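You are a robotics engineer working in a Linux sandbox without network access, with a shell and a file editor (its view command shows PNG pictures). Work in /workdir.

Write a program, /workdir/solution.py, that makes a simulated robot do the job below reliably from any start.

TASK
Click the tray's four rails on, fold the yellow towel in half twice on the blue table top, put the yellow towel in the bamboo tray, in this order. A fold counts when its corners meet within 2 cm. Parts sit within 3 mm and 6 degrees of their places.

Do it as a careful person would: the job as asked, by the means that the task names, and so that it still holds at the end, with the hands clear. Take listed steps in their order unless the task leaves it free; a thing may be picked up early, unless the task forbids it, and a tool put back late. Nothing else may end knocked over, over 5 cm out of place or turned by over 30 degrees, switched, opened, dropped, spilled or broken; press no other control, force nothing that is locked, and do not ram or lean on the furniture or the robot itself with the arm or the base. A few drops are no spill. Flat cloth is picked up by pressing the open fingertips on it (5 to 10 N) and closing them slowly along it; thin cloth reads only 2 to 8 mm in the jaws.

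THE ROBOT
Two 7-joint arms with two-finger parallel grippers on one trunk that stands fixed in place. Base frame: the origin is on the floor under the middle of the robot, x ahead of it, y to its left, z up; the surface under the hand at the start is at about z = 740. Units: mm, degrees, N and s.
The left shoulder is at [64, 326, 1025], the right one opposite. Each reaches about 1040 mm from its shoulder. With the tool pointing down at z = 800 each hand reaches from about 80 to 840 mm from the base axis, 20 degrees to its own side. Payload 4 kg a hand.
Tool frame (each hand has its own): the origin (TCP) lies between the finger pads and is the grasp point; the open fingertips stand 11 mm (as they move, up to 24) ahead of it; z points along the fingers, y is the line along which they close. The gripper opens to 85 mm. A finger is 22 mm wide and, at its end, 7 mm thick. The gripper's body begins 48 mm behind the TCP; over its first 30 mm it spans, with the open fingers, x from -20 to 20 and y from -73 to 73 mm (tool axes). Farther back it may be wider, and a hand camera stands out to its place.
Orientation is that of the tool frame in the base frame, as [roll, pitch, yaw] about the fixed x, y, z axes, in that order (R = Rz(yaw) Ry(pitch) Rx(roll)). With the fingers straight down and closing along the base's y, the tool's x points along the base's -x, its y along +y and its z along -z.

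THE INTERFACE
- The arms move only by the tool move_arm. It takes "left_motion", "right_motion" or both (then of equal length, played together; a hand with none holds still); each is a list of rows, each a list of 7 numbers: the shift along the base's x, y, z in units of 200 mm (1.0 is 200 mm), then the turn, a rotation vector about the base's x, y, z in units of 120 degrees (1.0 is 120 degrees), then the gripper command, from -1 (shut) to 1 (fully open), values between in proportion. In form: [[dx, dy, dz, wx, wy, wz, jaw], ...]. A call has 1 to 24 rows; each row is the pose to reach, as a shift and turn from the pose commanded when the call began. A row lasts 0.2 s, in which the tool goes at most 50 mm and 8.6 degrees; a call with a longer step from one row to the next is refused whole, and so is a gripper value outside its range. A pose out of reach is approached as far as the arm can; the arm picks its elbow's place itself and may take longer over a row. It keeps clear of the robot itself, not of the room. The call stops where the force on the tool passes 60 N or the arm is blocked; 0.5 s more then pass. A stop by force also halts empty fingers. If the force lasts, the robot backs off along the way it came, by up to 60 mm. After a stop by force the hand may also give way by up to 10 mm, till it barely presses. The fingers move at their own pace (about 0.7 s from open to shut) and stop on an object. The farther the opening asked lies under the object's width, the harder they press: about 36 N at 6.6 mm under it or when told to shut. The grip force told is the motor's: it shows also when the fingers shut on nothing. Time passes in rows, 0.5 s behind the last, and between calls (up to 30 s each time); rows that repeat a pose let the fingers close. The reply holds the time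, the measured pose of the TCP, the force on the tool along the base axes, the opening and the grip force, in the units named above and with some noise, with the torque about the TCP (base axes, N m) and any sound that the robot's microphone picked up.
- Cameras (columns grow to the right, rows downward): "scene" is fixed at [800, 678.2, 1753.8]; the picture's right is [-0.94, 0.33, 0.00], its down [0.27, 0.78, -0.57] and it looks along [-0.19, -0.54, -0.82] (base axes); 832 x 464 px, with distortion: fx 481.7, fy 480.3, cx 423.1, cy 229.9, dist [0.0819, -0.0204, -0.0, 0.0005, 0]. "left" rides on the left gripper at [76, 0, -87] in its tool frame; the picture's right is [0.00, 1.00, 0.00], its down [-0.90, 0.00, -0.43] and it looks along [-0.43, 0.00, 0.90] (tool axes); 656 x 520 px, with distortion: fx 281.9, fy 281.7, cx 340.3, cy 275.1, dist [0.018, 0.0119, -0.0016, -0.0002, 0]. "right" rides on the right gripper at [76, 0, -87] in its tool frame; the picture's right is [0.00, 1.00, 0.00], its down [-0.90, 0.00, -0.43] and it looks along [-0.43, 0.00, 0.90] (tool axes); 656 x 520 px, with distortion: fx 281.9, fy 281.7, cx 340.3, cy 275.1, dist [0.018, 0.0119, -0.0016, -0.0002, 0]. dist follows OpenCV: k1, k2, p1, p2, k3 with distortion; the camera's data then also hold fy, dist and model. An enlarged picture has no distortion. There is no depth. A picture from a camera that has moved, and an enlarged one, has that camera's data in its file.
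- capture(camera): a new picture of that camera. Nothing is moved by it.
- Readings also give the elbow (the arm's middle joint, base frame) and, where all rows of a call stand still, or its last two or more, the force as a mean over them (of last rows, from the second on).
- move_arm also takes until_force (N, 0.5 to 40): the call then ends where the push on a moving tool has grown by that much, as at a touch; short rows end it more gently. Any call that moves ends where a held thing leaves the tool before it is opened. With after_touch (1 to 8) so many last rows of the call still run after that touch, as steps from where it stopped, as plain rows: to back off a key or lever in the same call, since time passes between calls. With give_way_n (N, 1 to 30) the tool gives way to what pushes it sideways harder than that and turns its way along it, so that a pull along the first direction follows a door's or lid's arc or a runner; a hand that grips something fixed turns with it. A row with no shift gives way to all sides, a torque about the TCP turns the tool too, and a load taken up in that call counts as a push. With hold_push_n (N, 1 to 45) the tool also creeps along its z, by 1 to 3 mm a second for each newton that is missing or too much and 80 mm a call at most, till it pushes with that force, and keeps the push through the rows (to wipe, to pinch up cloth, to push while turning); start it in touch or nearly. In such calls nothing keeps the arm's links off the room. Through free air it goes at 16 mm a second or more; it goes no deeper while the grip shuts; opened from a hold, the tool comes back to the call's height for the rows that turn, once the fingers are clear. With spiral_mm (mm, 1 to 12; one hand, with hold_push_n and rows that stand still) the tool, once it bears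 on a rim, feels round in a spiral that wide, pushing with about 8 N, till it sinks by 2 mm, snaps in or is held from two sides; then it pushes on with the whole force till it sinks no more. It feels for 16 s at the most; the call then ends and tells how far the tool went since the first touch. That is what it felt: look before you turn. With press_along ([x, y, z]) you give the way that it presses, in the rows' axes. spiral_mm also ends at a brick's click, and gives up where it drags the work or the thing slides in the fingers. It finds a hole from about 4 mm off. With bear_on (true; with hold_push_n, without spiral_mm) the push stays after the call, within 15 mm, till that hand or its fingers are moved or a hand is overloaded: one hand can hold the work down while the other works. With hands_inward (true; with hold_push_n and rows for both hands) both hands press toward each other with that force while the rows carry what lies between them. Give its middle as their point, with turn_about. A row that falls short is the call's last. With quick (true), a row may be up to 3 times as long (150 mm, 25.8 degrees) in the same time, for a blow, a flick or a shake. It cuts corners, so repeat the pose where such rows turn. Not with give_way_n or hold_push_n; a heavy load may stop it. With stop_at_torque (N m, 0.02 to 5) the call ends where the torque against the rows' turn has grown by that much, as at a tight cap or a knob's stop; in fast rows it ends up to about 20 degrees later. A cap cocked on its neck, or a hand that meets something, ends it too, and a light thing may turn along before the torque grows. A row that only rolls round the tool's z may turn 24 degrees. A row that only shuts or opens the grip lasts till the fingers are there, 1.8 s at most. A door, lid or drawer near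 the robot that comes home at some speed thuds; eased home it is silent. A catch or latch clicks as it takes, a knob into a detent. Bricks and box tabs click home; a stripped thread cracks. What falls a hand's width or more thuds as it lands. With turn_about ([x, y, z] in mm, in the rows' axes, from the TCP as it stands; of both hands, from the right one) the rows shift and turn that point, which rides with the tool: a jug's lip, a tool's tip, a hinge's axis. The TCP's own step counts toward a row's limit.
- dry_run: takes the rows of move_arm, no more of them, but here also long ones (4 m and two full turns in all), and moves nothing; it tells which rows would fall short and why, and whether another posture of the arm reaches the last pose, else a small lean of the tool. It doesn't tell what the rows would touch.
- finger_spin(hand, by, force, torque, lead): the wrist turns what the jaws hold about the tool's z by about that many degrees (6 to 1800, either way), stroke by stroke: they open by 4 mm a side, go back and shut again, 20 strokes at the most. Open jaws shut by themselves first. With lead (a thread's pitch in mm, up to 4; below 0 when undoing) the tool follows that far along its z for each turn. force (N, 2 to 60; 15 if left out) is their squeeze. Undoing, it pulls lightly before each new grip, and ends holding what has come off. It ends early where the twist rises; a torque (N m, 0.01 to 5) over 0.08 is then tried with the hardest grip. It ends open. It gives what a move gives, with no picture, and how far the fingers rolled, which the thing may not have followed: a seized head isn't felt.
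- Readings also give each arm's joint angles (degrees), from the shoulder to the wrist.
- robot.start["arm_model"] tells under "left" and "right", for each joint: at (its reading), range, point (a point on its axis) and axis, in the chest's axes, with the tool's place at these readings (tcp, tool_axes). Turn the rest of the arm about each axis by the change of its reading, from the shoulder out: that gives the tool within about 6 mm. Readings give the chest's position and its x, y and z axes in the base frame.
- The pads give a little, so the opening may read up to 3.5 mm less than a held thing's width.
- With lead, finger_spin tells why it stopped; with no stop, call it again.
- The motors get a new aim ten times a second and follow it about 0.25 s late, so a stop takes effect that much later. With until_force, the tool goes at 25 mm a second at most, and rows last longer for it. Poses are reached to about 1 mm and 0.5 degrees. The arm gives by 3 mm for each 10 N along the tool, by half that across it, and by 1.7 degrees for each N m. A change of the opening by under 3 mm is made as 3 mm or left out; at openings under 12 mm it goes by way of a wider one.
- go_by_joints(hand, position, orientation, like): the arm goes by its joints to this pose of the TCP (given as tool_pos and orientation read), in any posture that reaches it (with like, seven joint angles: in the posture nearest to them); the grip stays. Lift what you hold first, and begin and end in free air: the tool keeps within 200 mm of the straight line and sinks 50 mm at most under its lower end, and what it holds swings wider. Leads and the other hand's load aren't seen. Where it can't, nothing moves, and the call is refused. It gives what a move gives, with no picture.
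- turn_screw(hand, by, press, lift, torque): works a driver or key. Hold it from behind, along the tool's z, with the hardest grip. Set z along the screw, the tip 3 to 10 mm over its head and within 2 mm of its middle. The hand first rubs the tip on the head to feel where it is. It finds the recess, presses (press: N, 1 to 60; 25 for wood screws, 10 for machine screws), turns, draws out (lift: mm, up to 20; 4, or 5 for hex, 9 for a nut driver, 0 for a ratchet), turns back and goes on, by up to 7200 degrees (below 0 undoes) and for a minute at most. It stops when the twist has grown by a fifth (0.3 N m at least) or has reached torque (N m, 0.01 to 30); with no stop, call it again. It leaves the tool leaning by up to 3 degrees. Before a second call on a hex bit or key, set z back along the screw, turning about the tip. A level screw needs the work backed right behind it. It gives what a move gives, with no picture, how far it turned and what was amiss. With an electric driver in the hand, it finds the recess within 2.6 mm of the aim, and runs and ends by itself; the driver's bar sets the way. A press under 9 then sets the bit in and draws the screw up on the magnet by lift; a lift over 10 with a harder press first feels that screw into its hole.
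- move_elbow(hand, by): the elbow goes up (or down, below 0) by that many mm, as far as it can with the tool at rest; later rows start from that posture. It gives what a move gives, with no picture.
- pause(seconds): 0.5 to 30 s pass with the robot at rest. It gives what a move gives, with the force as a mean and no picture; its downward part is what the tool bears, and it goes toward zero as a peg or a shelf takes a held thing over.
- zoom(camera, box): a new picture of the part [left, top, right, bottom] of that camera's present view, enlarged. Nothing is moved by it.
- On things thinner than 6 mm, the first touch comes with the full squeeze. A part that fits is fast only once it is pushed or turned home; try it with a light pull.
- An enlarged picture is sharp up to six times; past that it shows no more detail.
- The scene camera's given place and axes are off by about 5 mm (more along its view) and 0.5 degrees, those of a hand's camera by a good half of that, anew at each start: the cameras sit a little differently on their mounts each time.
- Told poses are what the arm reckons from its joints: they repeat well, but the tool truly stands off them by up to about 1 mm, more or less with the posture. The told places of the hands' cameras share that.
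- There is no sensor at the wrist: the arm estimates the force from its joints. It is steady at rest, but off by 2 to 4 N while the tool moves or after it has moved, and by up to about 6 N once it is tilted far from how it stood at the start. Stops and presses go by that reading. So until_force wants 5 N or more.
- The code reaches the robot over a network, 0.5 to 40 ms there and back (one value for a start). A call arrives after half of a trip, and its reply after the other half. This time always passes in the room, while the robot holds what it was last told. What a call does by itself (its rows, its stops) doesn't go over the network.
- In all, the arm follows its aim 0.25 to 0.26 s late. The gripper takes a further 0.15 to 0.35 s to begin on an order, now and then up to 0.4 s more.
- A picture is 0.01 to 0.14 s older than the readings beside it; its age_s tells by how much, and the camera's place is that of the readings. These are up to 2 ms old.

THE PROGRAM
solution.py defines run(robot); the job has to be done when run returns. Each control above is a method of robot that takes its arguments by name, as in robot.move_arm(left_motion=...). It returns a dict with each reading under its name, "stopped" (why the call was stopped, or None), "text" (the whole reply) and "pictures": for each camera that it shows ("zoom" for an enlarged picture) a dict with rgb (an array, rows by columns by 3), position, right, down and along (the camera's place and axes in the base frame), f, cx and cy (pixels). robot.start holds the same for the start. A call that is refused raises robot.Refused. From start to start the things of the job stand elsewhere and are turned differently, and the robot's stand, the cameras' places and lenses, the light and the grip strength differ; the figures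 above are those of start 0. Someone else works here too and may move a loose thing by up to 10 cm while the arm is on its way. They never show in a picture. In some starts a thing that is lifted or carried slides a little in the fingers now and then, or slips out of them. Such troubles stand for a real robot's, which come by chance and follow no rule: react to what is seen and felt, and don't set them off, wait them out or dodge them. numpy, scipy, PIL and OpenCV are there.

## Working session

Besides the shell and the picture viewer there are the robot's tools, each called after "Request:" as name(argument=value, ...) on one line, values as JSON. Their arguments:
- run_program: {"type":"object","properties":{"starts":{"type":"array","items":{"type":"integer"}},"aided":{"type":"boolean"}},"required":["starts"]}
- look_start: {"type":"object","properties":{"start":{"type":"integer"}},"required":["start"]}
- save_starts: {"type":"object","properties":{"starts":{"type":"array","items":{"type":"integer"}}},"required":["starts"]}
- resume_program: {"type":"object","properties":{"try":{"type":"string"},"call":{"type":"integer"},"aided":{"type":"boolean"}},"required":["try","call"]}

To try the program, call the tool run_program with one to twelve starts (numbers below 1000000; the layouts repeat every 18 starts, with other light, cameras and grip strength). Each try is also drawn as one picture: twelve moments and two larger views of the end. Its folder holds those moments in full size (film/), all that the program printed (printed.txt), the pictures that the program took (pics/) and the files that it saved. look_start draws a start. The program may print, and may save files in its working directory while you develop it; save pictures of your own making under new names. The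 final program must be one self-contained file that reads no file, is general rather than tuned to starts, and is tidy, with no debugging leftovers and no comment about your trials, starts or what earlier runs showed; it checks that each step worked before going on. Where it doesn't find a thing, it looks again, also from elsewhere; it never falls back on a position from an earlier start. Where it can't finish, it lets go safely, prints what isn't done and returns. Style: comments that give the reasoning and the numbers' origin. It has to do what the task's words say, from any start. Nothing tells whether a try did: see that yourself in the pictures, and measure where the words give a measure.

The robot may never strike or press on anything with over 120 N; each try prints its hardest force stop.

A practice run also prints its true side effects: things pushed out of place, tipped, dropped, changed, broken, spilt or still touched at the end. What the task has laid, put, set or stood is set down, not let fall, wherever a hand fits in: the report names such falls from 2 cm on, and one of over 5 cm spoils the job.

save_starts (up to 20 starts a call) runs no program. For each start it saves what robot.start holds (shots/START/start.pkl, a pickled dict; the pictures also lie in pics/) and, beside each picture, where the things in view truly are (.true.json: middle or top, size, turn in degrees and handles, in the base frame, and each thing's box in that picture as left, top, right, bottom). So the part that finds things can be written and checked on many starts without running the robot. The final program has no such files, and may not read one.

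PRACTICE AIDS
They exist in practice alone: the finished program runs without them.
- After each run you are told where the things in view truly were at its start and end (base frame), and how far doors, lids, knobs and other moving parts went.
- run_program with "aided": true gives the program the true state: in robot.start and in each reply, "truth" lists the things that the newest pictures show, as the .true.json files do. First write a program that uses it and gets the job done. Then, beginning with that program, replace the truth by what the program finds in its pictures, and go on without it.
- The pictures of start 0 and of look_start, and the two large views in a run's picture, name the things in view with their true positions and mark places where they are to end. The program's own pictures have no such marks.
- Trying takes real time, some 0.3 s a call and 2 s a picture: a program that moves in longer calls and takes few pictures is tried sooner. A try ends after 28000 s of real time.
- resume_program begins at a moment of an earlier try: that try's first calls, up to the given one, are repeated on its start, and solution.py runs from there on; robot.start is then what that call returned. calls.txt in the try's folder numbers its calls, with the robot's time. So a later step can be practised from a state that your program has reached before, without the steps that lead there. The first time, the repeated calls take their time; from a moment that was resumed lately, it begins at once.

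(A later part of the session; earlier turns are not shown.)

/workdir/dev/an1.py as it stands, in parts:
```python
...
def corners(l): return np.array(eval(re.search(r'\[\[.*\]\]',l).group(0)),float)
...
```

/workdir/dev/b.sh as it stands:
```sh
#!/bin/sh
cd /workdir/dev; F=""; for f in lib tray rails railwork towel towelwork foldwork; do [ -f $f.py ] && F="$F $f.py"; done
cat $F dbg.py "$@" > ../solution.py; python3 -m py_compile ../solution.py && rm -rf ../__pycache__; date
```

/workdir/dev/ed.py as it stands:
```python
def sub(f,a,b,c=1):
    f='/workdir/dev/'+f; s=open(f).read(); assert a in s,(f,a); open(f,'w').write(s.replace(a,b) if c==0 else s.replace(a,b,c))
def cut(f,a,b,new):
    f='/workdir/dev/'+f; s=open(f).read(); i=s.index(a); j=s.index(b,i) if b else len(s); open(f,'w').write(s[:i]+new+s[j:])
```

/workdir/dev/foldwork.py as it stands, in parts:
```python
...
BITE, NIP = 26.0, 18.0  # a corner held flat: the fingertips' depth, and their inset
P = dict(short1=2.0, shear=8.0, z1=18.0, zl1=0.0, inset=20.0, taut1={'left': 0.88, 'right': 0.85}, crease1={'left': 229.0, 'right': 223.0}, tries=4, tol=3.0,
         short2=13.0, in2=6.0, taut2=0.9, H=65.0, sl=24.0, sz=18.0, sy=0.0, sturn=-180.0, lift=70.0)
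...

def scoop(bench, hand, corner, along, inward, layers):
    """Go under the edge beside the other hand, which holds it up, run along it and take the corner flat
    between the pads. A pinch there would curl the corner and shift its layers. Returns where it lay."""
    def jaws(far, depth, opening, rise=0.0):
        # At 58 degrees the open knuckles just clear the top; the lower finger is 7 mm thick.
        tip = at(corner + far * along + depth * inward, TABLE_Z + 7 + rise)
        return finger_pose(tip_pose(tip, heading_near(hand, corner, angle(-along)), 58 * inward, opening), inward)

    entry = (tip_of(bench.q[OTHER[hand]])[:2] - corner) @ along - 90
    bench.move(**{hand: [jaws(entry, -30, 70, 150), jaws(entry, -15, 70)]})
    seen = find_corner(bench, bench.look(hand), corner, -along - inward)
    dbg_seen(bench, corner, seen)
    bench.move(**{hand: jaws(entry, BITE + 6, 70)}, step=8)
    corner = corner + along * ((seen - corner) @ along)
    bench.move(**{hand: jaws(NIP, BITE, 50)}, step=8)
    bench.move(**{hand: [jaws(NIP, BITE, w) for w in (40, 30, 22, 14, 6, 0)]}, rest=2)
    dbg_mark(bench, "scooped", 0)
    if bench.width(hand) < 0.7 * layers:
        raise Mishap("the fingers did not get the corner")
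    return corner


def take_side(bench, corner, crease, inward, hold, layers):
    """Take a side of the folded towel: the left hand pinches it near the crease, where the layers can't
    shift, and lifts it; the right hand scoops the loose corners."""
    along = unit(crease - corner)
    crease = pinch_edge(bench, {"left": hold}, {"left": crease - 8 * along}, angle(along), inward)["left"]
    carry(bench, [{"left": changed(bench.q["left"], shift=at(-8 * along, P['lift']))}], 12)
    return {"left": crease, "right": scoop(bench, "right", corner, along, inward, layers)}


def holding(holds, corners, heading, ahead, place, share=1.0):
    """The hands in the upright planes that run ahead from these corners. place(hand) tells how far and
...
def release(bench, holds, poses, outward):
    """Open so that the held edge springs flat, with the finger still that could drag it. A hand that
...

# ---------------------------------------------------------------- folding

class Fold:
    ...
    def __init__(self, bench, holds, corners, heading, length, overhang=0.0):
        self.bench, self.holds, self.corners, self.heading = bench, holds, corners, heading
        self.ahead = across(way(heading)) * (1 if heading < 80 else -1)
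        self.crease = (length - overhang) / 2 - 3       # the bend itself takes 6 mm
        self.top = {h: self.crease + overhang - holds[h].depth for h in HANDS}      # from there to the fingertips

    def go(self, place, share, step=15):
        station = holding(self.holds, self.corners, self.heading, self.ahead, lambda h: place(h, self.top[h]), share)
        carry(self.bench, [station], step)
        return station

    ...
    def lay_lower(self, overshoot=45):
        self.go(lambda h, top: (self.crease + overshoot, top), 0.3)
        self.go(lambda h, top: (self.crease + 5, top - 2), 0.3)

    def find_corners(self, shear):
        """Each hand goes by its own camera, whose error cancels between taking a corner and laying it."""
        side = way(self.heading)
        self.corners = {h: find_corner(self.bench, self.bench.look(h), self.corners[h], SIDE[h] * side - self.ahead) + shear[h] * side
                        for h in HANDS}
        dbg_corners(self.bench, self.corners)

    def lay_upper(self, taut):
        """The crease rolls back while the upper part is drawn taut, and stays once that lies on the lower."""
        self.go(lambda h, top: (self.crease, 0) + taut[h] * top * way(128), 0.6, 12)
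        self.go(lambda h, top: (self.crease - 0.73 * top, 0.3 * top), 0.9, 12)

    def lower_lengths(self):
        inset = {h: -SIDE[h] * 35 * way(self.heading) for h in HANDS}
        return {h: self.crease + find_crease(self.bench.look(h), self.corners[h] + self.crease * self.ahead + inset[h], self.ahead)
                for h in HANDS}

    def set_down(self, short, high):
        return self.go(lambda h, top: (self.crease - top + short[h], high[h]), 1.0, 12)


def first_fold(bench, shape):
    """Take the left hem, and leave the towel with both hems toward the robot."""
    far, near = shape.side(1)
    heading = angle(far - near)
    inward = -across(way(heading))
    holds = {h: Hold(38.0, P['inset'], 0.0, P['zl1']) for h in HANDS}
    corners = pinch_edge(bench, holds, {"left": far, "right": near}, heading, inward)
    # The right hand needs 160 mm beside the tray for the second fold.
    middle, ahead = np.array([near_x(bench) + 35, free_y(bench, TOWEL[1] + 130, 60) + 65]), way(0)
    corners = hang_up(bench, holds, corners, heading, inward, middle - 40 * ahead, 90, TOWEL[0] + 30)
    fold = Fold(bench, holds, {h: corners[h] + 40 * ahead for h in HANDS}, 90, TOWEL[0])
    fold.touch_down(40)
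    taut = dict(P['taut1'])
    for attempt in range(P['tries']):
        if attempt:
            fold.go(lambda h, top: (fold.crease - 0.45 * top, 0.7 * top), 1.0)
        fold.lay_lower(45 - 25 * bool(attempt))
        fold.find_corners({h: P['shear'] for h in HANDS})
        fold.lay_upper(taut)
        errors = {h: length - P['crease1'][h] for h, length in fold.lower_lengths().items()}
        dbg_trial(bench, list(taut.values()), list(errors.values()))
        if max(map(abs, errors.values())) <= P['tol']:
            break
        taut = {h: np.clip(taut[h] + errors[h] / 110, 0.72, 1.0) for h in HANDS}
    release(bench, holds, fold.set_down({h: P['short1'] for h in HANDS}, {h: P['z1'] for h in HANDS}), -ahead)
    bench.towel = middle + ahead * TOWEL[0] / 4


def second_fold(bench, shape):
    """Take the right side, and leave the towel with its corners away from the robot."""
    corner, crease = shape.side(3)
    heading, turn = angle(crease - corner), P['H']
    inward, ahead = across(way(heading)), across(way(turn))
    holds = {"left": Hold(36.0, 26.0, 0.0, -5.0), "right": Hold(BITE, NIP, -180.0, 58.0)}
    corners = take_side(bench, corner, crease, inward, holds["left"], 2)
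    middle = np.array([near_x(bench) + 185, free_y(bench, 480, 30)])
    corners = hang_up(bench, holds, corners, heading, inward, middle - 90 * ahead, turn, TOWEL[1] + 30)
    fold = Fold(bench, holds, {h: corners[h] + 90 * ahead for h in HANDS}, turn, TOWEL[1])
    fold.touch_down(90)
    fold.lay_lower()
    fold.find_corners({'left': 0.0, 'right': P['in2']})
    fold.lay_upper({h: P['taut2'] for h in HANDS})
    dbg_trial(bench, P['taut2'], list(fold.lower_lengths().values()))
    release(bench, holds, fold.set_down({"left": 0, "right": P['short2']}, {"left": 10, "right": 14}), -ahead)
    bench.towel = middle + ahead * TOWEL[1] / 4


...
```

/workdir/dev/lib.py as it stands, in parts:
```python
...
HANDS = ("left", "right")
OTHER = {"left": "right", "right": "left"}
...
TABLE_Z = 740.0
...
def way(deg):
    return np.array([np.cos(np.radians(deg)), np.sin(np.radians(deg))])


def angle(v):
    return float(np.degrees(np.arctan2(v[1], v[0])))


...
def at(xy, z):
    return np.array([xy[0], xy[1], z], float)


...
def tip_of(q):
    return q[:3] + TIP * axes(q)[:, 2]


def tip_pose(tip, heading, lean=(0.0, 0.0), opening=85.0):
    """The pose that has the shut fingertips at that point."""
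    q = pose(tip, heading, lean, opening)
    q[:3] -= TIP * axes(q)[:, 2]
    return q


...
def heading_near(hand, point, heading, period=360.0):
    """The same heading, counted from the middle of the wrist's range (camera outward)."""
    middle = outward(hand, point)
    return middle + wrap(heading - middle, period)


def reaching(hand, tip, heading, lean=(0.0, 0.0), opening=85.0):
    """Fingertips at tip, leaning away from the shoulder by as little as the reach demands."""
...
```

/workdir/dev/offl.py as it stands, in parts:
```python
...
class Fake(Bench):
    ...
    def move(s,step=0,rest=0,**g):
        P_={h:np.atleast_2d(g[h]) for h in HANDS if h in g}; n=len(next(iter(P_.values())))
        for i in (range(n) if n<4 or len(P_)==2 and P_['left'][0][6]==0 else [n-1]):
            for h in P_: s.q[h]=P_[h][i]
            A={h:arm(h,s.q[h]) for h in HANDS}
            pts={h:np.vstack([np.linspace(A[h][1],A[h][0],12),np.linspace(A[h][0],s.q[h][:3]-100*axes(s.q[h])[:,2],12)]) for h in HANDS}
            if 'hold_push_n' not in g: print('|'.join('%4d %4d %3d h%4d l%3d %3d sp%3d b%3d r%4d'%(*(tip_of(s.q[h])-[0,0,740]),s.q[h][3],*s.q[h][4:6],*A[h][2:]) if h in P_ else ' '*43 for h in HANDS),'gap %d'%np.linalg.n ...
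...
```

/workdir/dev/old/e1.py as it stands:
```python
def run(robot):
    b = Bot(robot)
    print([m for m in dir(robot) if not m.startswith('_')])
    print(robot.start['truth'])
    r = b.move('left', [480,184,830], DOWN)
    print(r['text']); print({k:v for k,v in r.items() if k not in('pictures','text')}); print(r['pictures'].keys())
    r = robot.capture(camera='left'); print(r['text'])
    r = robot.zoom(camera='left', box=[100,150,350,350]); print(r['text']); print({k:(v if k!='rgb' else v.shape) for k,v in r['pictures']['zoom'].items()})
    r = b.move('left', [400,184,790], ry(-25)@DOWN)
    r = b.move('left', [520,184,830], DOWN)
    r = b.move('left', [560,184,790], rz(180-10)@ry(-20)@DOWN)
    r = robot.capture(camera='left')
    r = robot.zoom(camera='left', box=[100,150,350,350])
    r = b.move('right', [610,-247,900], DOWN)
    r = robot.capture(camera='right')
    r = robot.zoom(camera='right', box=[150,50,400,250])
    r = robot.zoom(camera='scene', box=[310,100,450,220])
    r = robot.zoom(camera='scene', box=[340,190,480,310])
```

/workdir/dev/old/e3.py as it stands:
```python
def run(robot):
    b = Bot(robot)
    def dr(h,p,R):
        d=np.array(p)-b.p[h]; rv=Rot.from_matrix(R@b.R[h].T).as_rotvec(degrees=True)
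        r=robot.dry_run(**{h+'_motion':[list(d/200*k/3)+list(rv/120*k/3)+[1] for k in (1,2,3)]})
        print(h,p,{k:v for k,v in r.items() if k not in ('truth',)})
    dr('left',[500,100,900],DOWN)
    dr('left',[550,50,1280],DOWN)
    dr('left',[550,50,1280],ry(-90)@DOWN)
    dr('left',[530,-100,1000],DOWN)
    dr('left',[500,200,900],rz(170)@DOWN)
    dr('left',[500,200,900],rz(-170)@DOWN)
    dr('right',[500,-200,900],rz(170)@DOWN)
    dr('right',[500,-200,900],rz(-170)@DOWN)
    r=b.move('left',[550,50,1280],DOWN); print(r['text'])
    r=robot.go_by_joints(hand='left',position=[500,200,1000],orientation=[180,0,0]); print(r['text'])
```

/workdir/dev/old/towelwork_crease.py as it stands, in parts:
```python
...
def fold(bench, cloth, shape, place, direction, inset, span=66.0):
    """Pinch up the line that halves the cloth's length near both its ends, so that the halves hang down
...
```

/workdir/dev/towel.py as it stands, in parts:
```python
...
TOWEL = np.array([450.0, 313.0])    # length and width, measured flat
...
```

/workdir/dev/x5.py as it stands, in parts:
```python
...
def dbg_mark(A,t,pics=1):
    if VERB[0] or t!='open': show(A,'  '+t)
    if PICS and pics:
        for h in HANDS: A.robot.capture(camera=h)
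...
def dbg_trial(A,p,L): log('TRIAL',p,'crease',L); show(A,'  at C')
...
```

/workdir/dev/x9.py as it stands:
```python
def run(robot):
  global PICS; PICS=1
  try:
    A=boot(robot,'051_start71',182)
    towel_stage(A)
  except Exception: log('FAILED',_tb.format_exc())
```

```bash
cd /workdir; for r in runs/05[2-8]_start71 ; do echo == $r; cat $r/log.txt | grep -v "reset\|drag_tray\|^$" | cut -c1-170 | tail -16; done
```

```text
== runs/052_start71
[43 358s] == {'span': 24, 'tail': 8, 'pic': 1}
[49 365s]  pinched [[-6,20,1],[-15,18,1]] w 0.00 8.80 top 22
[52 365s]   STOP stopped in row 3 (right hand): the held thing left the tool None
[52 366s] FAILED Traceback (most recent call last):
  File "solution.py", line 1497, in run
    log('==',v); flip(A,**v); zoom(A,(500,y,745),260)
                 ~~~~^^^^^^^
  File "solution.py", line 1472, in flip
    go(A,[S(r*.8,r*.85),S(r*1.2,r*.85),S(2*r,zend+8),S(2*r,zend)],step=15)
    ~~^^^^^^^^^^^^^^^^^^^^^^^^^^^^^^^^^^^^^^^^^^^^^^^^^^^^^^^^^^^^^^^^^^^^
  File "solution.py", line 1449, in go
    def go(A,sts,**k): A.move(**{h:[s[h] for s in sts] for h in sts[0]},**k)
                       ~~~~~~^^^^^^^^^^^^^^^^^^^^^^^^^^^^^^^^^^^^^^^^^^^^^^^
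  File "solution.py", line 308, in move
    raise Mishap(reply["stopped"].split(";")[0])
<run_path>.Mishap: stopped in row 3 (right hand): the held thing left the tool
== runs/053_start71
[22 348s] == -95 {'span': 66}
[33 368s]   up [[593,-79,741],[586,-84,773],[755,53,742],[750,54,741]] (33 220 5 206 209 217) 0.43 829
[33 368s]   w (4.40 4.40 4.40) F [-1.3  0.9 -3.1] 735.2
[38 378s]   after [[541,-142,741],[559,-128,742],[763,76,742],[757,77,741]] (23 288 6 308 311 285) 0.49 763
[38 378s] == 95 {'span': 34}
[49 389s]   up [[557,-137,741],[577,-123,742],[776,92,742],[769,93,741]] (24 293 7 313 317 289) 0.50 762
[49 389s]   w (0.00 0.00 0.00) F [ 0.5  1.3 -2.6] 744.1
[54 396s]   after [[559,-136,741],[579,-122,742],[774,91,742],[768,91,741]] (24 289 6 309 313 285) 0.49 762
[54 396s] == -30 {'span': 50, 'push': 4}
[65 413s]   up [[615,-110,741],[631,-93,748],[766,58,742],[762,61,741]] (24 203 5 225 226 202) 0.43 820
[65 413s]   w (4.80 4.40 4.40) F [ 0.9  0.1 -1.8] 738.5
[70 421s]   after [[576,-136,741],[597,-123,741],[777,83,742],[773,85,741]] (25 274 5 296 297 272) 0.48 764
[70 421s] == 35 {'span': 50, 'push': 12}
[81 433s]   up [[606,-128,741],[630,-110,743],[752,31,774],[757,40,748]] (30 189 28 226 218 197) 0.42 826
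[81 433s]   w (7.50 4.00 4.00) F [ 0.7  0.2 -3.6] 738.2
[86 440s]   after [[602,-129,741],[625,-113,741],[723,26,743],[743,15,742]] (28 170 23 202 197 174) 0.42 770
== runs/054_start71
[40 349s]  pinched [[385,309,2],[382,-90,5],[415,-91,40],[378,307,12]] (399 48 401 12 403 397) w 85.2 4.00 top 41
[40 349s]    tips ([395.6 -90.1]) goal ([406. 311.])
[43 354s]  top [[385,309,2],[386,110,171],[419,110,206],[378,307,12]] (261 48 280 12 287 253) w 85.2 4.00 top 207
[45 354s]   REACH (left_joint angles: [-3.2, 7.2, 10.1, 103.8, -1.5, 69.2, 13.7] right_joint angles: [51.8, 73.6, -47.6, 29.1, 45.5, 84.4, -72.8] right hand out of reach,
[45 361s] FAILED Traceback (most recent call last):
  File "solution.py", line 1486, in run
    c=flip(A,{'right':c[near[1],:2]+20*e},{'right':c[near[0],:2]+20*e},d,{'right':0},depth=45,margin=14,lean=3,push=12)
  File "solution.py", line 1471, in flip
    go(A,[S(.5-.5*np.cos(a),r*arc*np.sin(a)) for a in np.radians((115,145))]+[S(1,zend+12),S(1,zend)],step=15); show(A,' down',0)
    ~~^^^^^^^^^^^^^^^^^^^^^^^^^^^^^^^^^^^^^^^^^^^^^^^^^^^^^^^^^^^^^^^^^^^^^^^^^^^^^^^^^^^^^^^^^^^^^^^^^^^^^^^^
  File "solution.py", line 1448, in go
    def go(A,sts,**k): A.move(**{h:[s[h] for s in sts] for h in sts[0]},**k)
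                       ~~~~~~^^^^^^^^^^^^^^^^^^^^^^^^^^^^^^^^^^^^^^^^^^^^^^^
  File "solution.py", line 310, in move
    raise Mishap("a pose was out of reach")
<run_path>.Mishap: a pose was out of reach
== runs/055_start71
[33 369s]    tips ([453.2  47.3] [597.6 -76.4])
[35 374s]  up [[538,124,162],[666,-3,321],[654,5,19],[610,38,1]] (240 302 58 196 219 327) w 5.60 10.8 top 326
[37 378s]  swung [[372,161,154],[366,-24,320],[366,-13,16],[370,37,1]] (249 304 52 197 222 325) w 5.20 10.8 top 321
[40 384s]  laid [[533,139,8],[601,-23,146],[404,-15,4],[374,63,18]] (223 243 85 177 201 274) w 5.20 10.8 top 146
[45 389s]  down [[500,169,3],[388,30,24],[449,-13,4],[387,52,7]] (180 77 90 163 189 28) w 5.20 10.8 top 37
[45 389s]    tip [392.3  37.5 746.2]
[51 394s] SFOLD [[503,168,3],[365,34,1],[450,-13,4],[390,54,4]] (192 97 90 161 189 32) w 85.2 85.2 top 36
[55 397s] see 0.30 [[503,168,743],[365,34,741],[450,-13,744],[390,54,744]] (192 97 90 161 189 32) 0.28 776
[55 397s] [246.7 156.8 288.1 186.8] [12.1 12.1 64.9 64.9]
[60 404s]   pressed ((736.5 [-1.8 -0.3 11.8] (0.13 0.26 -0.14)) (734.8 [ 0.8 -3.3 11. ] (0.06 -0.35 0.14)))
[67 409s]  pinched [[497,174,15],[361,35,1],[458,-14,2],[387,55,2]] (195 109 99 163 192 33) w 6.80 3.20 top 41
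[69 412s]  up [[442,134,166],[411,-2,23],[413,-55,114],[428,17,23]] (200 105 117 185 198 25) w 4.00 3.20 top 197
[73 417s]  down [[603,130,8],[458,-4,1],[551,-60,1],[488,13,2]] (198 109 96 164 197 34) w 3.60 3.20 top 42
[77 421s] STOW [[604,137,3],[467,-15,1],[562,-65,1],[493,6,2]] (205 107 99 172 206 33) w 85.2 85.2 top 33
[83 426s] see 0.28 [[604,137,743],[467,-15,741],[562,-65,741],[493,6,742]] (205 107 99 172 206 33) 0.28 773
[83 426s] [247.3 144.3 211.7 200.9] [19.5 11.8 11.8 35.1]
== runs/056_start71
[58 404s]  down [[560,224,4],[567,209,14],[546,98,2],[537,103,1]] (19 114 10 123 127 111) w 4.80 0.00 top 55
[58 404s]    tip [545.1 110.1 753.6]
[62 405s]   REACH (left_joint angles: [14.0, 45.4, 17.6, 91.9, -17.5, 45.4, -78.6] right_joint angles: [102.2, 80.3, 63.7, 99.3, -34.8, 7.7, -142.2] right hand out of rea
[62 406s] FAILED Traceback (most recent call last):
  File "solution.py", line 1537, in run
    sfold2(A,S); A.towel=np.array([580,80.])
    ~~~~~~^^^^^
  File "solution.py", line 1531, in sfold2
    go(A,[{'left':changed(A.q['left'],shift=(0,0,z)),'right':pr(g-s*X,90,zend+u,LE,0,0,22)['right']} for z,s,u in ((30,35,0),(80,60,50))],step=10); c=show(A,'SFOLD',0)
    ~~^^^^^^^^^^^^^^^^^^^^^^^^^^^^^^^^^^^^^^^^^^^^^^^^^^^^^^^^^^^^^^^^^^^^^^^^^^^^^^^^^^^^^^^^^^^^^^^^^^^^^^^^^^^^^^^^^^^^^^^^^^^^^^^^^^^^^^^^^^^^
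  File "solution.py", line 1448, in go
    def go(A,sts,**k): A.move(**{h:[s[h] for s in sts] for h in sts[0]},**k)
                       ~~~~~~^^^^^^^^^^^^^^^^^^^^^^^^^^^^^^^^^^^^^^^^^^^^^^^
  File "solution.py", line 310, in move
    raise Mishap("a pose was out of reach")
<run_path>.Mishap: a pose was out of reach
== runs/057_start71
[44 378s]   bite 26.4 2.03
[46 383s]  up [[652,20,357],[653,22,349],[671,14,35],[671,6,43]] (8 315 11 315 323 307) w 6.00 2.30 top 357
[48 386s]  swung [[516,-122,347],[517,-120,339],[545,-120,25],[544,-129,33]] (8 315 12 315 323 307) w 6.00 2.30 top 347
[53 392s]  laid [[697,58,153],[698,60,145],[575,-94,2],[565,-101,1]] (8 244 12 257 247 254) w 6.00 2.30 top 153
[57 397s]  down [[572,-97,31],[576,-92,28],[565,-103,2],[554,-108,1]] (7 30 12 37 30 38) w 6.00 2.30 top 31
[57 397s]    tip [588.3 -77.7 755.5]
[62 401s] SFOLD [[555,-109,2],[569,-98,6],[565,-103,1],[554,-108,1]] (18 8 12 2 12 19) w 22.0 22.4 top 22
[65 409s] see 0.27 [[555,-109,742],[569,-98,746],[565,-103,741],[554,-108,741]] (18 8 12 2 12 19) 0.27 762
[65 409s] [233.  161.9 229.8 172. ] [5.4 4.6 5.4 5.4]
[72 421s]   pressed ((735.7 [-1.   2.9 11.6] (0.25 -0.03 0.04)) (736.2 [-1.9 -1.7 11.6] (-0.10 -0.05 0.08)))
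[79 426s]  pinched [[557,-107,2],[571,-96,6],[566,-100,1],[556,-106,1]] (18 8 12 2 11 19) w 3.20 6.00 top 33
[81 431s]  up [[448,-19,30],[441,-27,50],[446,-16,17],[450,-29,29]] (23 35 18 10 13 23) w 3.20 5.60 top 192
[85 435s]  down [[494,-22,4],[513,-29,6],[495,-24,1],[500,-33,1]] (20 19 10 13 4 14) w 3.20 5.60 top 33
[89 439s] STOW [[488,-19,4],[506,-27,5],[489,-20,1],[493,-29,1]] (20 19 10 12 3 14) w 84.8 85.2 top 17
[93 443s] see 0.26 [[488,-19,744],[506,-27,745],[489,-20,741],[493,-29,741]] (20 19 10 12 3 14) 0.26 757
[93 443s] [229.  159.  232.9 162.5] [3.8 9.2 9.2 7.7]
== runs/058_start71
[41 373s]    F (([ 2.6 -2.1  3.7] [-6.   7.2] 741.6))
[43 374s] hem in P1 [[-12,6,1],[-3,5,2],[308,-5,2],[302,-2,1]] (9 311 6 314 320 305) w 85.2 0.00 top 15
[49 378s] see 0.52 [[553,-88,741],[560,-82,742],[787,130,742],[781,128,741]] (9 311 6 314 320 305) 0.50 755
[52 385s]   pressed ((736.4 [-2.1  1.8 11.3] (0.00 0.00 -0.14)))
[54 388s]  pinched [[-2,8,1],[8,7,2],[319,4,2],[314,6,1]] (10 311 6 316 321 306) w 8.10 85.2 top 19
[56 390s]   REACH (left_joint angles: [43.9, 37.8, 15.4, 101.4, -11.3, 41.6, -156.3] right_joint angles: [1.2, 39.4, -29.3, 144.9, -175.3, 50.2, 115.9] right hand out of 
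[56 396s] FAILED Traceback (most recent call last):
  File "solution.py", line 1585, in run
    sfold3(A,S); A.towel=np.array([560,60.])
    ~~~~~~^^^^^
  File "solution.py", line 1553, in sfold3
    A.move(right=B(s0-40*d,70,80)); A.move(right=B(s0-25*d,70))
    ~~~~~~^^^^^^^^^^^^^^^^^^^^^^^^
  File "solution.py", line 310, in move
    raise Mishap("a pose was out of reach")
<run_path>.Mishap: a pose was out of reach
```

```bash
cd /workdir; cat runs/052_start71/log.txt | cut -c1-170 | head -24; cat runs/054_start71/log.txt | cut -c1-170 | head -24; sed -n 23,36p dev/e1.py; sed -n 22,32p dev/e3.py; cat dev/q.sh dev/xq.py; for r in runs/059_start71 runs/06[0124]_start71 ; do echo == $r; cat $r/log.txt | grep -v "reset\|drag_tray\|^$" | grep "open\|off\|FOLD\|STOW\| down\|==" | cut -c1-190 | tail -14; done
```

```text
[1 310s] start [[387,308,741],[391,-143,741],[702,-145,741],[700,308,741]] (451 311 453 313 552 547) 0.97 747
[2 310s] == {'span': 30, 'tail': 14, 'pic': 1}
[8 320s]  pinched [[-15,20,1],[-17,22,1]] w 2.90 1.20 top 15
[12 324s]  down [[-59,0,3],[-72,-2,23]] w 2.90 0.80 top 23
[16 326s]  open [[-61,-2,5],[-82,-2,28]] w 29.6 30.0 top 29
[22 330s] FLIP [[-56,-2,5],[-62,-2,27]] w 85.2 85.2 top 27
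[32 337s]  pinched [[-16,19,1],[-17,21,1]] w 2.30 2.90 top 22
[41 358s] RELAY [[53,1,1],[59,4,1]] w 84.8 85.2 top 23
[41 358s]     [[453,307,741],[459,-146,741],[649,-145,741],[646,307,741]] (453 190 452 193 493 490) 0.78 763
[43 358s] == {'span': 24, 'tail': 8, 'pic': 1}
[49 365s]  pinched [[-6,20,1],[-15,18,1]] w 0.00 8.80 top 22
[52 365s]   STOP stopped in row 3 (right hand): the held thing left the tool None
[52 366s] FAILED Traceback (most recent call last):
  File "solution.py", line 1497, in run
    log('==',v); flip(A,**v); zoom(A,(500,y,745),260)
                 ~~~~^^^^^^^
  File "solution.py", line 1472, in flip
    go(A,[S(r*.8,r*.85),S(r*1.2,r*.85),S(2*r,zend+8),S(2*r,zend)],step=15)
    ~~^^^^^^^^^^^^^^^^^^^^^^^^^^^^^^^^^^^^^^^^^^^^^^^^^^^^^^^^^^^^^^^^^^^^
  File "solution.py", line 1449, in go
    def go(A,sts,**k): A.move(**{h:[s[h] for s in sts] for h in sts[0]},**k)
                       ~~~~~~^^^^^^^^^^^^^^^^^^^^^^^^^^^^^^^^^^^^^^^^^^^^^^^
  File "solution.py", line 308, in move
    raise Mishap(reply["stopped"].split(";")[0])
[2 310s] start [[387,308,1],[391,-143,1],[702,-145,1],[700,308,1]] (451 311 453 313 552 547) w 84.8 85.2 top 7
[5 318s]   pressed ((736.0 [-1.8 -1.   9.9] (0.29 0.16 -0.10)) (736.5 [-1.1 -0.4 10.7] (-0.03 0.21 0.27)))
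[12 323s]  pinched [[391,309,1],[394,-143,1],[663,-141,1],[657,300,3]] (452 269 441 266 526 515) w 2.90 6.00 top 20
[12 323s]    tips ([657.  295.1] [ 660.5 -131.9]) goal ([387.1 296. ] [ 390.9 -131. ])
[14 326s]  top [[389,308,1],[393,-141,1],[523,-141,101],[518,302,111]] (449 164 443 170 479 473) w 2.90 2.90 top 126
[18 330s]  down [[391,308,1],[378,-138,0],[392,-140,2],[387,301,9]] (446 14 441 11 448 439) w 2.90 2.90 top 27
[24 334s] FLIP [[386,311,2],[375,-135,1],[404,-133,5],[379,309,12]] (446 29 443 12 444 444) w 85.2 85.2 top 25
[30 339s] see 0.49 [[386,311,742],[375,-135,741],[404,-133,745],[379,309,752]] (446 29 443 12 444 444) 0.47 765
[35 344s]   pressed ((736.0 [-0.4 -1.1 10.9] (-0.38 -0.03 0.22)))
[40 349s]  pinched [[385,309,2],[382,-90,5],[415,-91,40],[378,307,12]] (399 48 401 12 403 397) w 85.2 4.00 top 41
[40 349s]    tips ([395.6 -90.1]) goal ([406. 311.])
[43 354s]  top [[385,309,2],[386,110,171],[419,110,206],[378,307,12]] (261 48 280 12 287 253) w 85.2 4.00 top 207
[45 354s]   REACH (left_joint angles: [-3.2, 7.2, 10.1, 103.8, -1.5, 69.2, 13.7] right_joint angles: [51.8, 73.6, -47.6, 29.1, 45.5, 84.4, -72.8] right hand out of reach,
[45 361s] FAILED Traceback (most recent call last):
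  File "solution.py", line 1486, in run
    c=flip(A,{'right':c[near[1],:2]+20*e},{'right':c[near[0],:2]+20*e},d,{'right':0},depth=45,margin=14,lean=3,push=12)
  File "solution.py", line 1471, in flip
    go(A,[S(.5-.5*np.cos(a),r*arc*np.sin(a)) for a in np.radians((115,145))]+[S(1,zend+12),S(1,zend)],step=15); show(A,' down',0)
    ~~^^^^^^^^^^^^^^^^^^^^^^^^^^^^^^^^^^^^^^^^^^^^^^^^^^^^^^^^^^^^^^^^^^^^^^^^^^^^^^^^^^^^^^^^^^^^^^^^^^^^^^^^
  File "solution.py", line 1448, in go
    def go(A,sts,**k): A.move(**{h:[s[h] for s in sts] for h in sts[0]},**k)
                       ~~~~~~^^^^^^^^^^^^^^^^^^^^^^^^^^^^^^^^^^^^^^^^^^^^^^^
  File "solution.py", line 310, in move
    raise Mishap("a pose was out of reach")
def flip(A,D=240,span=30,tail=14,zend=8,sweep=70,op=30,pic=0,along=20,**k):
    c=TC(A); o=np.argsort(c[:,0]); far=sorted(o[2:],key=lambda i:-c[i,1]); ids=dict(zip(HANDS,far))
    L,R=c[far,:2]; d=across(unit(L-R))
    P,hd=hem_pinch(A,L,R,d,span,tail,along,**k); m=tail+span
    report(A,' pinched',ids,P,d,hd); pics(A,pic)
    r=D/2-m; S=lambda s,z,w=0.:hands({h:P[h]+s*d for h in P},hd,740+z,w)
    go(A,[S(r*.8,r*.85),S(r*1.2,r*.85),S(2*r,zend+8),S(2*r,zend)],step=15)
    G={'left':L+D*d,'right':R+D*d}
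    report(A,' down',ids,G,d,hd); pics(A,pic)
    go(A,[S(2*r,zend,op)]); 
    if pic: report(A,' open',ids,G,d,hd); pics(A,pic)
    if sweep: go(A,[S(2*r+sweep,zend,op)],step=10)
    go(A,[S(2*r+sweep,60,op)]); go(A,[S(2*r+sweep,60,85)])
    report(A,'FLIP',ids,G,d,hd); pics(A,pic)
def flip(A,E,G,d,hd,depth=45,margin=8,lean=1.5,push=10,pic=1,zend=6,op=24,arc=.85):
    P=edge_pinch(A,E,d,hd,depth,margin,lean,push,pic); show(A,' pinched',0); log('   tips',list(P.values()),'goal',list(G.values()))
    r=np.mean([dist(P[h],G[h]) for h in P])/2
    S=lambda t,z,w=0.:{h:reaching(h,at(P[h]+t*(G[h]-P[h]),740+z),hd[h],opening=w) for h in P}
    go(A,[S(.03,20)]+[S(.5-.5*np.cos(a),r*arc*np.sin(a)) for a in np.radians((35,65,90))],step=15); show(A,' top',0)
    if pic: zp(A,P)
    go(A,[S(.5-.5*np.cos(a),r*arc*np.sin(a)) for a in np.radians((115,145))]+[S(1,zend+12),S(1,zend)],step=15); show(A,' down',0)
    if pic: zp(A,P)
    go(A,[S(1,zend,op)]); go(A,[S(1,70,op)],step=15); go(A,[S(1,70,85)]); c=show(A,'FLIP',0)
    if pic: zp(A,P)
    return c
#!/bin/sh
# q.sh FROM [grep]: logs of all runs from that number on
cd /workdir; for d in runs/*; do n=$(basename $d | cut -c1-3); [ $n -ge $1 ] && { echo "== $d"; grep -v "reset\|press_down\|^$" $d/log.txt | grep "${2:-.}" | sed 's/^\[[0-9]* [0-9]*s\] //' | cut -c1-200; }; done; date
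def popq():
    L=open('/workdir/dev/queue').read().split('\n'); open('/workdir/dev/queue','w').write('\n'.join(L[1:])); log('VARIANT',L[0]); return eval('dict('+L[0]+')')
def rel(A,tag,pic=0,frame=None):
    mid=(tip_of(A.q['left'])+tip_of(A.q['right']))/2; e=unit((A.q['left']-A.q['right'])[:2])
    if frame: mid,e=frame
    if pic: zoom(A,(mid+at(mid,740))/2,pic)
    else: A.robot.capture(camera='scene')
    t=truth('towel')[0]; c=np.array(t['own_corners']); D=np.linalg.norm(c[:,None]-c,axis=2).round().astype(int)
    r=np.column_stack([(c[:,:2]-mid[:2])@e,(c[:,:2]-mid[:2])@-across(e),c[:,2]-740]).round().astype(int)
    log(tag,str(r.tolist()).replace(', ',','),[D[0,1],D[1,2],D[2,3],D[3,0],D[0,2],D[1,3]],'w',A.width('left'),A.width('right'),'z',round(mid[2]-740),int(t['top_z']-740))
    return mid,e
== runs/059_start71
== runs/060_start71
== runs/061_start71
[48 374s]   open [[395,-20,12],[378,-22,2],[402,287,1],[415,287,3]] (20 310 13 308 307 311) w 39.6 40.0 tips [[423,264,20],[415,-5,13]] top 26
[55 382s] FOLD1 [321.6 227.3 321.  225.7] [4.3 7.2 7.2 6. ] 1.73
[82 426s]   open [[539,-13,42],[570,7,36],[561,-8,1],[548,-9,1]] (37 39 13 42 47 44) w 40.0 40.8 tips [[534,185,18],[550,-5,7]] top 44
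[89 433s] FOLD2 [229.8 139.9 234.3 184.6] [12.9  4.8  4.8 12.9] 20.4
[122 483s]   open [[559,-342,9],[560,-334,9],[531,-343,10],[525,-345,9]] (8 30 6 34 28 37) w 40.4 40.4 tips [[435,-140,10],[433,-310,13]] top 39
[129 490s] STOWED [226.9 158.1 229.8 159.4] [11.6  6.7  3.9  4.7] [ 484.2 -224.2] [ 486.4 -223.7   88.7]
== runs/062_start71
[57 376s]   open [[386,-4,7],[374,-17,2],[360,289,1],[385,294,2]] (18 306 26 298 294 311) w 40.0 40.0 tips [[388,278,12],[386,9,12]] top 21
[61 378s]   off [[388,-5,13],[374,-17,2],[360,289,2],[385,294,2]] (21 306 25 299 296 311) w 40.0 40.0 tips [[387,278,91],[386,8,91]] top 24
[67 383s] FOLD1 [325.7 211.7 328.1 190.8] [ 4.7 17.8 17.8  4.2] 4.09
[103 430s]   open [[530,-16,36],[547,168,7],[690,49,1],[523,-32,1]] (187 186 186 39 176 202) w 40.0 23.7 tips [[668,140,11],[500,-4,21]] top 55
[107 434s]   off [[573,-13,2],[547,168,7],[690,49,1],[523,-31,1]] (183 186 185 53 132 201) w 40.0 23.7 tips [[652,118,89],[551,-11,72]] top 53
[116 445s] FOLD2 [292.7 205.2 223.9 125.1] [36.  36.  16.9 25. ] 15.3
== runs/064_start71
[47 373s]   open [[574,-104,1],[656,-82,1],[664,231,2],[599,177,39]] (85 313 92 285 347 268) w 2.30 43.9 tips [[606,148,8],[584,-44,9]] top 46
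[51 376s]   off [[574,-104,1],[656,-82,1],[665,231,2],[599,177,39]] (85 313 93 285 347 268) w 2.30 43.9 tips [[606,149,8],[583,-46,88]] top 46
```

```bash
cd /workdir; sed -n '/^def scoop/,/^def holding/p;/^def second_fold/,/^def stow/p' dev/old/towelwork_tent.py | cut -c1-190; grep -n "" runs/063_start78/joints.txt | tail -42 | head -30 | cut -c1-170
```

```text
def second_fold(bench, shape):
    """Take the right edge, and leave the towel with its corners away from the robot. A pinch would shift
    the two loose corners against each other. So the left hand lifts the edge at the crease, and the
    right hand goes under it there, runs along it, and takes both corners flat between its pads."""
    corner, crease = shape.side(3)
    heading = angle(crease - corner)
    along, inward = way(heading), across(way(heading))
    holds = {"left": Hold(P['left2'], 26.0, 0.0, P['zl2'])}
    crease = pinch_edge(bench, holds, {"left": crease - 8 * along}, heading, inward, 42.0)["left"]
    carry(bench, [{"left": changed(bench.q["left"], shift=at(-8 * along, P['lift']))}], 12)

    def scoop(far, depth, opening, rise=0.0):
        # At 58 degrees the open knuckles just clear the top; the lower finger is 7 mm thick.
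        tip = at(corner + far * along + depth * inward, TABLE_Z + 7 + rise)
        return finger_pose(tip_pose(tip, heading - 180, 58 * inward, opening), inward)

    entry = dist(corner, crease) - 124
    bench.move(right=[scoop(entry, -30, 70, 150), scoop(entry, -15, 70)])
    seen = find_corner(bench, bench.look("right"), corner, -along - inward)
    dbg_corners(bench, {"right": seen})
    corner = corner + along * ((seen - corner) @ along)
    bench.move(right=[scoop(dist(corner, crease) - 124, P['bite'] + 8, 70), scoop(P['al'], P['bite'], 50)], step=8)
    bench.move(right=[scoop(P['al'], P['bite'], w) for w in (40, 30, 22, 14, 6, 0)], rest=2)
    if bench.width("right") < 1.6:      # two layers read 2.3
        raise Mishap("the fingers did not get both corners")
    dbg_scoop(bench, along, inward)
    holds["right"] = Hold(P['bite'], P['al'] + 8, -180.0, 58.0)
    corners = {"left": crease, "right": corner - 8 * along}
    turn = P['H']
    middle, ahead = np.array([near_x(bench) + 185, free_y(bench, 360, 30)]), across(way(turn))
    carry(bench, hang_up(holds, corners, heading, inward, middle - P['brush2'] * ahead, turn, TOWEL[1]), 20)
    fold_over(bench, holds, ends(middle, turn, dist(*corners.values())), turn, ahead, TOWEL[1], [P['peel2']],
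              {holds['left']: P['shortl'], holds['right']: P['short2']}, P['brush2'])
    bench.towel = middle + ahead * TOWEL[1] / 4


def stow(bench, shape):
291:461 move_arm 657 [603, 12, 826] [29, 56, -4, 58, 6, 68, -34] [367, 165, 1261] [514, -42, 785] [8, 58, 7, 104, -85, 64, -110] [416, -288, 1246]
292:463 move_arm 661 [603, 12, 826] [29, 56, -4, 58, 6, 68, -34] [367, 165, 1261] [446, -9, 778] [11, 57, 3, 116, -95, 60, -98] [407, -269, 1255]
293:464 move_arm 663 [603, 12, 826] [29, 56, -4, 58, 6, 68, -34] [367, 165, 1261] [447, -27, 760] [9, 60, 5, 116, -94, 62, -96] [420, -277, 1236]
294:466 move_arm 666 [658, 70, 932] [22, 51, 0, 47, -2, 79, -51] [366, 210, 1288] [522, -23, 932] [22, 45, 15, 75, -47, 81, -145] [338, -226, 1323]
295:467 move_arm 669 [686, 69, 1071] [25, 46, 7, 33, -6, 89, -86] [340, 208, 1314] [624, -89, 1081] [20, 48, 17, 30, -29, 106, -130] [355, -230, 1308]
296:469 move_arm 671 [654, 84, 1043] [24, 51, 7, 28, -6, 100, -86] [360, 203, 1291] [591, -71, 1051] [23, 50, 17, 30, -28, 110, -133] [361, -209, 1293]
297:471 move_arm 673 [536, 138, 1017] [26, 28, 7, 75, -4, 75, -84] [240, 249, 1396] [476, -14, 1025] [35, 40, 17, 57, -25, 98, -137] [284, -179, 1347]
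298:473 move_arm 676 [430, 188, 880] [26, 23, 6, 112, -4, 44, -82] [211, 263, 1412] [367, 36, 891] [50, 37, 17, 88, -28, 68, -137] [228, -140, 1361]
299:475 move_arm 678 [466, 172, 879] [26, 27, 6, 105, -4, 46, -82] [236, 252, 1399] [403, 20, 888] [46, 39, 17, 84, -27, 70, -135] [249, -141, 1350]
300:479 move_arm 680 [508, 123, 847] [29, 36, 7, 97, -5, 45, -86] [277, 216, 1367] [444, -34, 851] [28, 52, 13, 74, -33, 85, -121] [355, -177, 1283]
301:481 move_arm 681 [526, 115, 800] [27, 41, 4, 96, -5, 38, -85] [310, 208, 1340] [458, -40, 794] [20, 70, 8, 57, -38, 98, -119] [433, -201, 1171]
302:485 move_arm 683 [554, 101, 775] [28, 46, 5, 91, -5, 37, -85] [333, 193, 1315] [490, -56, 766] [16, 81, 7, 39, -39, 109, -123] [462, -224, 1088]
303:488 move_arm 684 [573, 93, 772] [27, 49, 5, 86, -6, 40, -86] [344, 189, 1302] [483, -52, 776] [16, 79, 6, 42, -39, 108, -122] [459, -221, 1103]
304:492 move_arm 687 [573, 92, 854] [28, 42, 6, 83, -5, 51, -86] [309, 204, 1340] [520, -73, 828] [12, 73, 6, 44, -39, 107, -120] [453, -248, 1150]
305:496 move_arm 689 [574, 91, 889] [28, 42, 6, 73, -4, 64, -86] [313, 200, 1335] [503, -62, 889] [40, 37, 15, 86, -10, 59, -98] [258, -172, 1361]
306:497 move_arm 692 [400, 400, 1020] [-26, 8, -16, 103, 2, 69, 9] [110, 360, 1442] [503, -62, 889] [40, 37, 15, 85, -10, 59, -98] [258, -172, 1361]
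307:498 move_arm 695 [400, 400, 1020] [-26, 8, -16, 103, 2, 69, 9] [110, 360, 1442] [466, 63, 950] [42, 39, -4, 68, 3, 73, -46] [260, -155, 1351]
308:501 move_arm 698 [400, 400, 1020] [-26, 8, -16, 103, 2, 69, 9] [110, 360, 1442] [605, -380, 1080] [-5, 34, 1, 53, -1, 93, 6] [293, -356, 1374]
309:503 move_arm 700 [401, 400, 1020] [-26, 8, -16, 103, 2, 69, 9] [111, 361, 1441] [536, -329, 865] [-9, 35, -14, 96, 10, 51, 55] [295, -373, 1372]
310:504 move_arm 701 [401, 400, 1020] [-26, 8, -16, 103, 2, 69, 9] [111, 360, 1441] [536, -329, 826] [-8, 38, -13, 98, 11, 45, 53] [316, -373, 1356]
311:505 move_arm 703 [401, 400, 1020] [-26, 8, -16, 103, 2, 69, 9] [111, 360, 1441] [536, -330, 796] [-8, 41, -12, 99, 12, 41, 52] [333, -373, 1342]
312:506 move_arm 704 [401, 400, 1020] [-26, 8, -16, 103, 2, 69, 9] [111, 360, 1441] [535, -330, 796] [-8, 41, -12, 99, 12, 41, 52] [333, -373, 1342]
313:507 move_arm 708 [401, 400, 1020] [-26, 8, -16, 103, 2, 69, 9] [111, 361, 1441] [376, -252, 797] [0, 30, -17, 128, 20, 24, 55] [268, -334, 1391]
314:508 move_arm 710 [401, 400, 1020] [-26, 8, -16, 103, 2, 69, 9] [111, 360, 1441] [374, -250, 796] [1, 30, -17, 128, 21, 24, 55] [268, -333, 1391]
315:509 move_arm 711 [401, 400, 1020] [-26, 8, -16, 103, 2, 69, 9] [111, 361, 1441] [374, -250, 865] [-6, 20, -25, 124, 14, 38, 62] [202, -351, 1420]
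316:511 move_arm 714 [400, 400, 1020] [-26, 8, -16, 103, 2, 69, 10] [109, 360, 1442] [609, -378, 1080] [-6, 34, -2, 52, 0, 93, 5] [296, -361, 1372]
317:514 move_arm 717 [400, 399, 1020] [-26, 8, -16, 103, 2, 69, 9] [108, 359, 1442] [436, 49, 951] [41, 35, -7, 76, 4, 70, -48] [245, -174, 1369]
318:517 move_arm 720 [539, 117, 838] [30, 41, 10, 87, -8, 52, -80] [304, 197, 1340] [456, -44, 836] [22, 40, -21, 94, 18, 50, 12] [310, -232, 1349]
319:518 move_arm 723 [540, 115, 765] [29, 48, 9, 89, -10, 43, -79] [337, 182, 1305] [457, -43, 767] [24, 46, -18, 97, 20, 40, 10] [340, -211, 1316]
320:519 move_arm 725 [540, 115, 757] [29, 49, 9, 90, -10, 42, -79] [340, 181, 1301] [457, -42, 758] [24, 48, -18, 97, 20, 39, 10] [345, -210, 1310]
```

```bash
cd /workdir/dev; cat > /tmp/e.py <<'EOF'
exec(open('ed.py').read())
f='foldwork.py'
sub(f,'def scoop(bench, hand, corner, along, inward, layers):','def scoop(bench, hand, corner, heading, inward, layers):')
sub(f,'tip_pose(tip, heading_near(hand, corner, angle(-along)), 58 * inward, opening)','tip_pose(tip, heading - 180, 58 * inward, opening)')
sub(f,'    entry = (tip_of(bench.q[OTHER','    along = way(heading)\n    entry = (tip_of(bench.q[OTHER')
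sub(f,'scoop(bench, "right", corner, along, inward, layers)','scoop(bench, "right", corner, angle(along), inward, layers)')
cut(f,"    taut = dict(P['taut1'])","    bench.towel = middle + ahead * TOWEL[0] / 4",'''    taut, shift = P['taut1'], P['shear']
    plan = list(P['explore'])
    for attempt in range(P['tries'] + len(plan)):
        if plan:
            taut, shift = plan.pop(0)
        if attempt:
            fold.go(lambda h, top: (fold.crease - 0.45 * top, 0.7 * top), 0.6)
            fold.corners = {h: fold.corners[h] - was * way(90) for h in HANDS}
        fold.lay_lower()
        fold.find_corners({h: shift for h in HANDS})
        was = shift
        fold.lay_upper({h: taut for h in HANDS})
        errors = {h: length - P['crease1'][h] for h, length in fold.lower_lengths().items()}
        dbg_trial(bench, (taut, shift), list(errors.values()))
        if max(map(abs, errors.values())) <= P['tol'] and not plan:
            break
        taut = np.clip(taut + (errors["left"] + errors["right"]) / 2 / 130, 0.75, 1.0)
        shift = np.clip(shift - (errors["left"] - errors["right"]) / P['gain'], -30, 30)
    fold.corners = {h: fold.corners[h] + (P['shear'] - was) * way(90) for h in HANDS}
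    down = fold.set_down({h: P['short1'] for h in HANDS}, {h: P['z1'] for h in HANDS})
    release(bench, holds, down, -ahead)
    if P['pat']:
        smooth(bench, {h: tip_of(down[h])[:2] for h in HANDS}, 90, -ahead)
''')
sub(f,'# ---------------------------------------------------------------- folding\n','''def smooth(bench, spots, heading, outward):
    """A pinched edge stays arched. Shut fingertips brush that out, just above the doubled cloth."""
    def tips(far, high):
        return {h: reaching(h, at(spots[h] + far * outward, TABLE_Z + high), heading, opening=0) for h in spots}

    path = [tips(*place) for place in P['pat']]
    bench.move(**path[0], rest=2)
    bench.move(**{h: [s[h] for s in path[1:]] for h in spots}, step=10)
    dbg_mark(bench, "smoothed")


# ---------------------------------------------------------------- folding
''')
sub(f,"taut1={'left': 0.88, 'right': 0.85}, crease1={'left': 229.0, 'right': 223.0}, tries=4, tol=3.0,","taut1=0.9, crease1={'left': 229.0, 'right': 223.0}, tries=3, tol=3.5, gain=1.0,\n         explore=[(.9, 8), (.9, -8), (.9, -24), (.9, 0)], pat=[(8, 50), (4, 6), (50, 6), (50, 60)],")
EOF
cat ed.py; python3 /tmp/e.py; ./b.sh cx.py x5.py x9.py; sed -n '/^def first_fold/,/^def second_fold/p' foldwork.py
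```

```text
def sub(f,a,b,c=1):
    f='/workdir/dev/'+f; s=open(f).read(); assert a in s,(f,a); open(f,'w').write(s.replace(a,b) if c==0 else s.replace(a,b,c))
def cut(f,a,b,new):
    f='/workdir/dev/'+f; s=open(f).read(); i=s.index(a); j=s.index(b,i) if b else len(s); open(f,'w').write(s[:i]+new+s[j:])
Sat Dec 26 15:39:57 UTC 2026
def first_fold(bench, shape):
    """Take the left hem, and leave the towel with both hems toward the robot."""
    far, near = shape.side(1)
    heading = angle(far - near)
    inward = -across(way(heading))
    holds = {h: Hold(38.0, P['inset'], 0.0, P['zl1']) for h in HANDS}
    corners = pinch_edge(bench, holds, {"left": far, "right": near}, heading, inward)
    # The right hand needs 160 mm beside the tray for the second fold.
    middle, ahead = np.array([near_x(bench) + 35, free_y(bench, TOWEL[1] + 130, 60) + 65]), way(0)
    corners = hang_up(bench, holds, corners, heading, inward, middle - 40 * ahead, 90, TOWEL[0] + 30)
    fold = Fold(bench, holds, {h: corners[h] + 40 * ahead for h in HANDS}, 90, TOWEL[0])
    fold.touch_down(40)
    taut, shift = P['taut1'], P['shear']
    plan = list(P['explore'])
    for attempt in range(P['tries'] + len(plan)):
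        if plan:
            taut, shift = plan.pop(0)
        if attempt:
            fold.go(lambda h, top: (fold.crease - 0.45 * top, 0.7 * top), 0.6)
            fold.corners = {h: fold.corners[h] - was * way(90) for h in HANDS}
        fold.lay_lower()
        fold.find_corners({h: shift for h in HANDS})
        was = shift
        fold.lay_upper({h: taut for h in HANDS})
        errors = {h: length - P['crease1'][h] for h, length in fold.lower_lengths().items()}
        dbg_trial(bench, (taut, shift), list(errors.values()))
        if max(map(abs, errors.values())) <= P['tol'] and not plan:
            break
        taut = np.clip(taut + (errors["left"] + errors["right"]) / 2 / 130, 0.75, 1.0)
        shift = np.clip(shift - (errors["left"] - errors["right"]) / P['gain'], -30, 30)
    fold.corners = {h: fold.corners[h] + (P['shear'] - was) * way(90) for h in HANDS}
    down = fold.set_down({h: P['short1'] for h in HANDS}, {h: P['z1'] for h in HANDS})
    release(bench, holds, down, -ahead)
    if P['pat']:
        smooth(bench, {h: tip_of(down[h])[:2] for h in HANDS}, 90, -ahead)
    bench.towel = middle + ahead * TOWEL[0] / 4


def second_fold(bench, shape):
```

```bash
cd /workdir/dev; cat > /tmp/e.py <<'EOF'
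exec(open('ed.py').read())
f='foldwork.py'
sub(f,"        station = holding(self.holds, self.corners, self.heading,","        corners = {h: self.corners[h] + self.shift[h] * way(self.heading) for h in HANDS}\n        station = holding(self.holds, corners, self.heading,")
sub(f,"        self.crease = (length - overhang)","        self.shift = {h: 0.0 for h in HANDS}\n        self.crease = (length - overhang)")
sub(f,"    def find_corners(self, shear):","    def find_corners(self):")
sub(f,"SIDE[h] * side - self.ahead) + shear[h] * side","SIDE[h] * side - self.ahead)")
sub(f,"            fold.corners = {h: fold.corners[h] - was * way(90) for h in HANDS}\n","            fold.shift = {h: 0.0 for h in HANDS}\n")
sub(f,"        fold.find_corners({h: shift for h in HANDS})\n        was = shift\n","        fold.find_corners()\n        fold.shift = {h: shift for h in HANDS}\n")
sub(f,"    fold.corners = {h: fold.corners[h] + (P['shear'] - was) * way(90) for h in HANDS}\n","    fold.shift = {h: P['shear'] for h in HANDS}\n")
sub(f,"    fold.find_corners({'left': 0.0, 'right': P['in2']})\n","    fold.find_corners()\n    fold.shift['right'] = P['in2']\n")
EOF
python3 /tmp/e.py; ./b.sh cx.py x5.py x9.py
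```

```text
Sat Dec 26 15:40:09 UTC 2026
```

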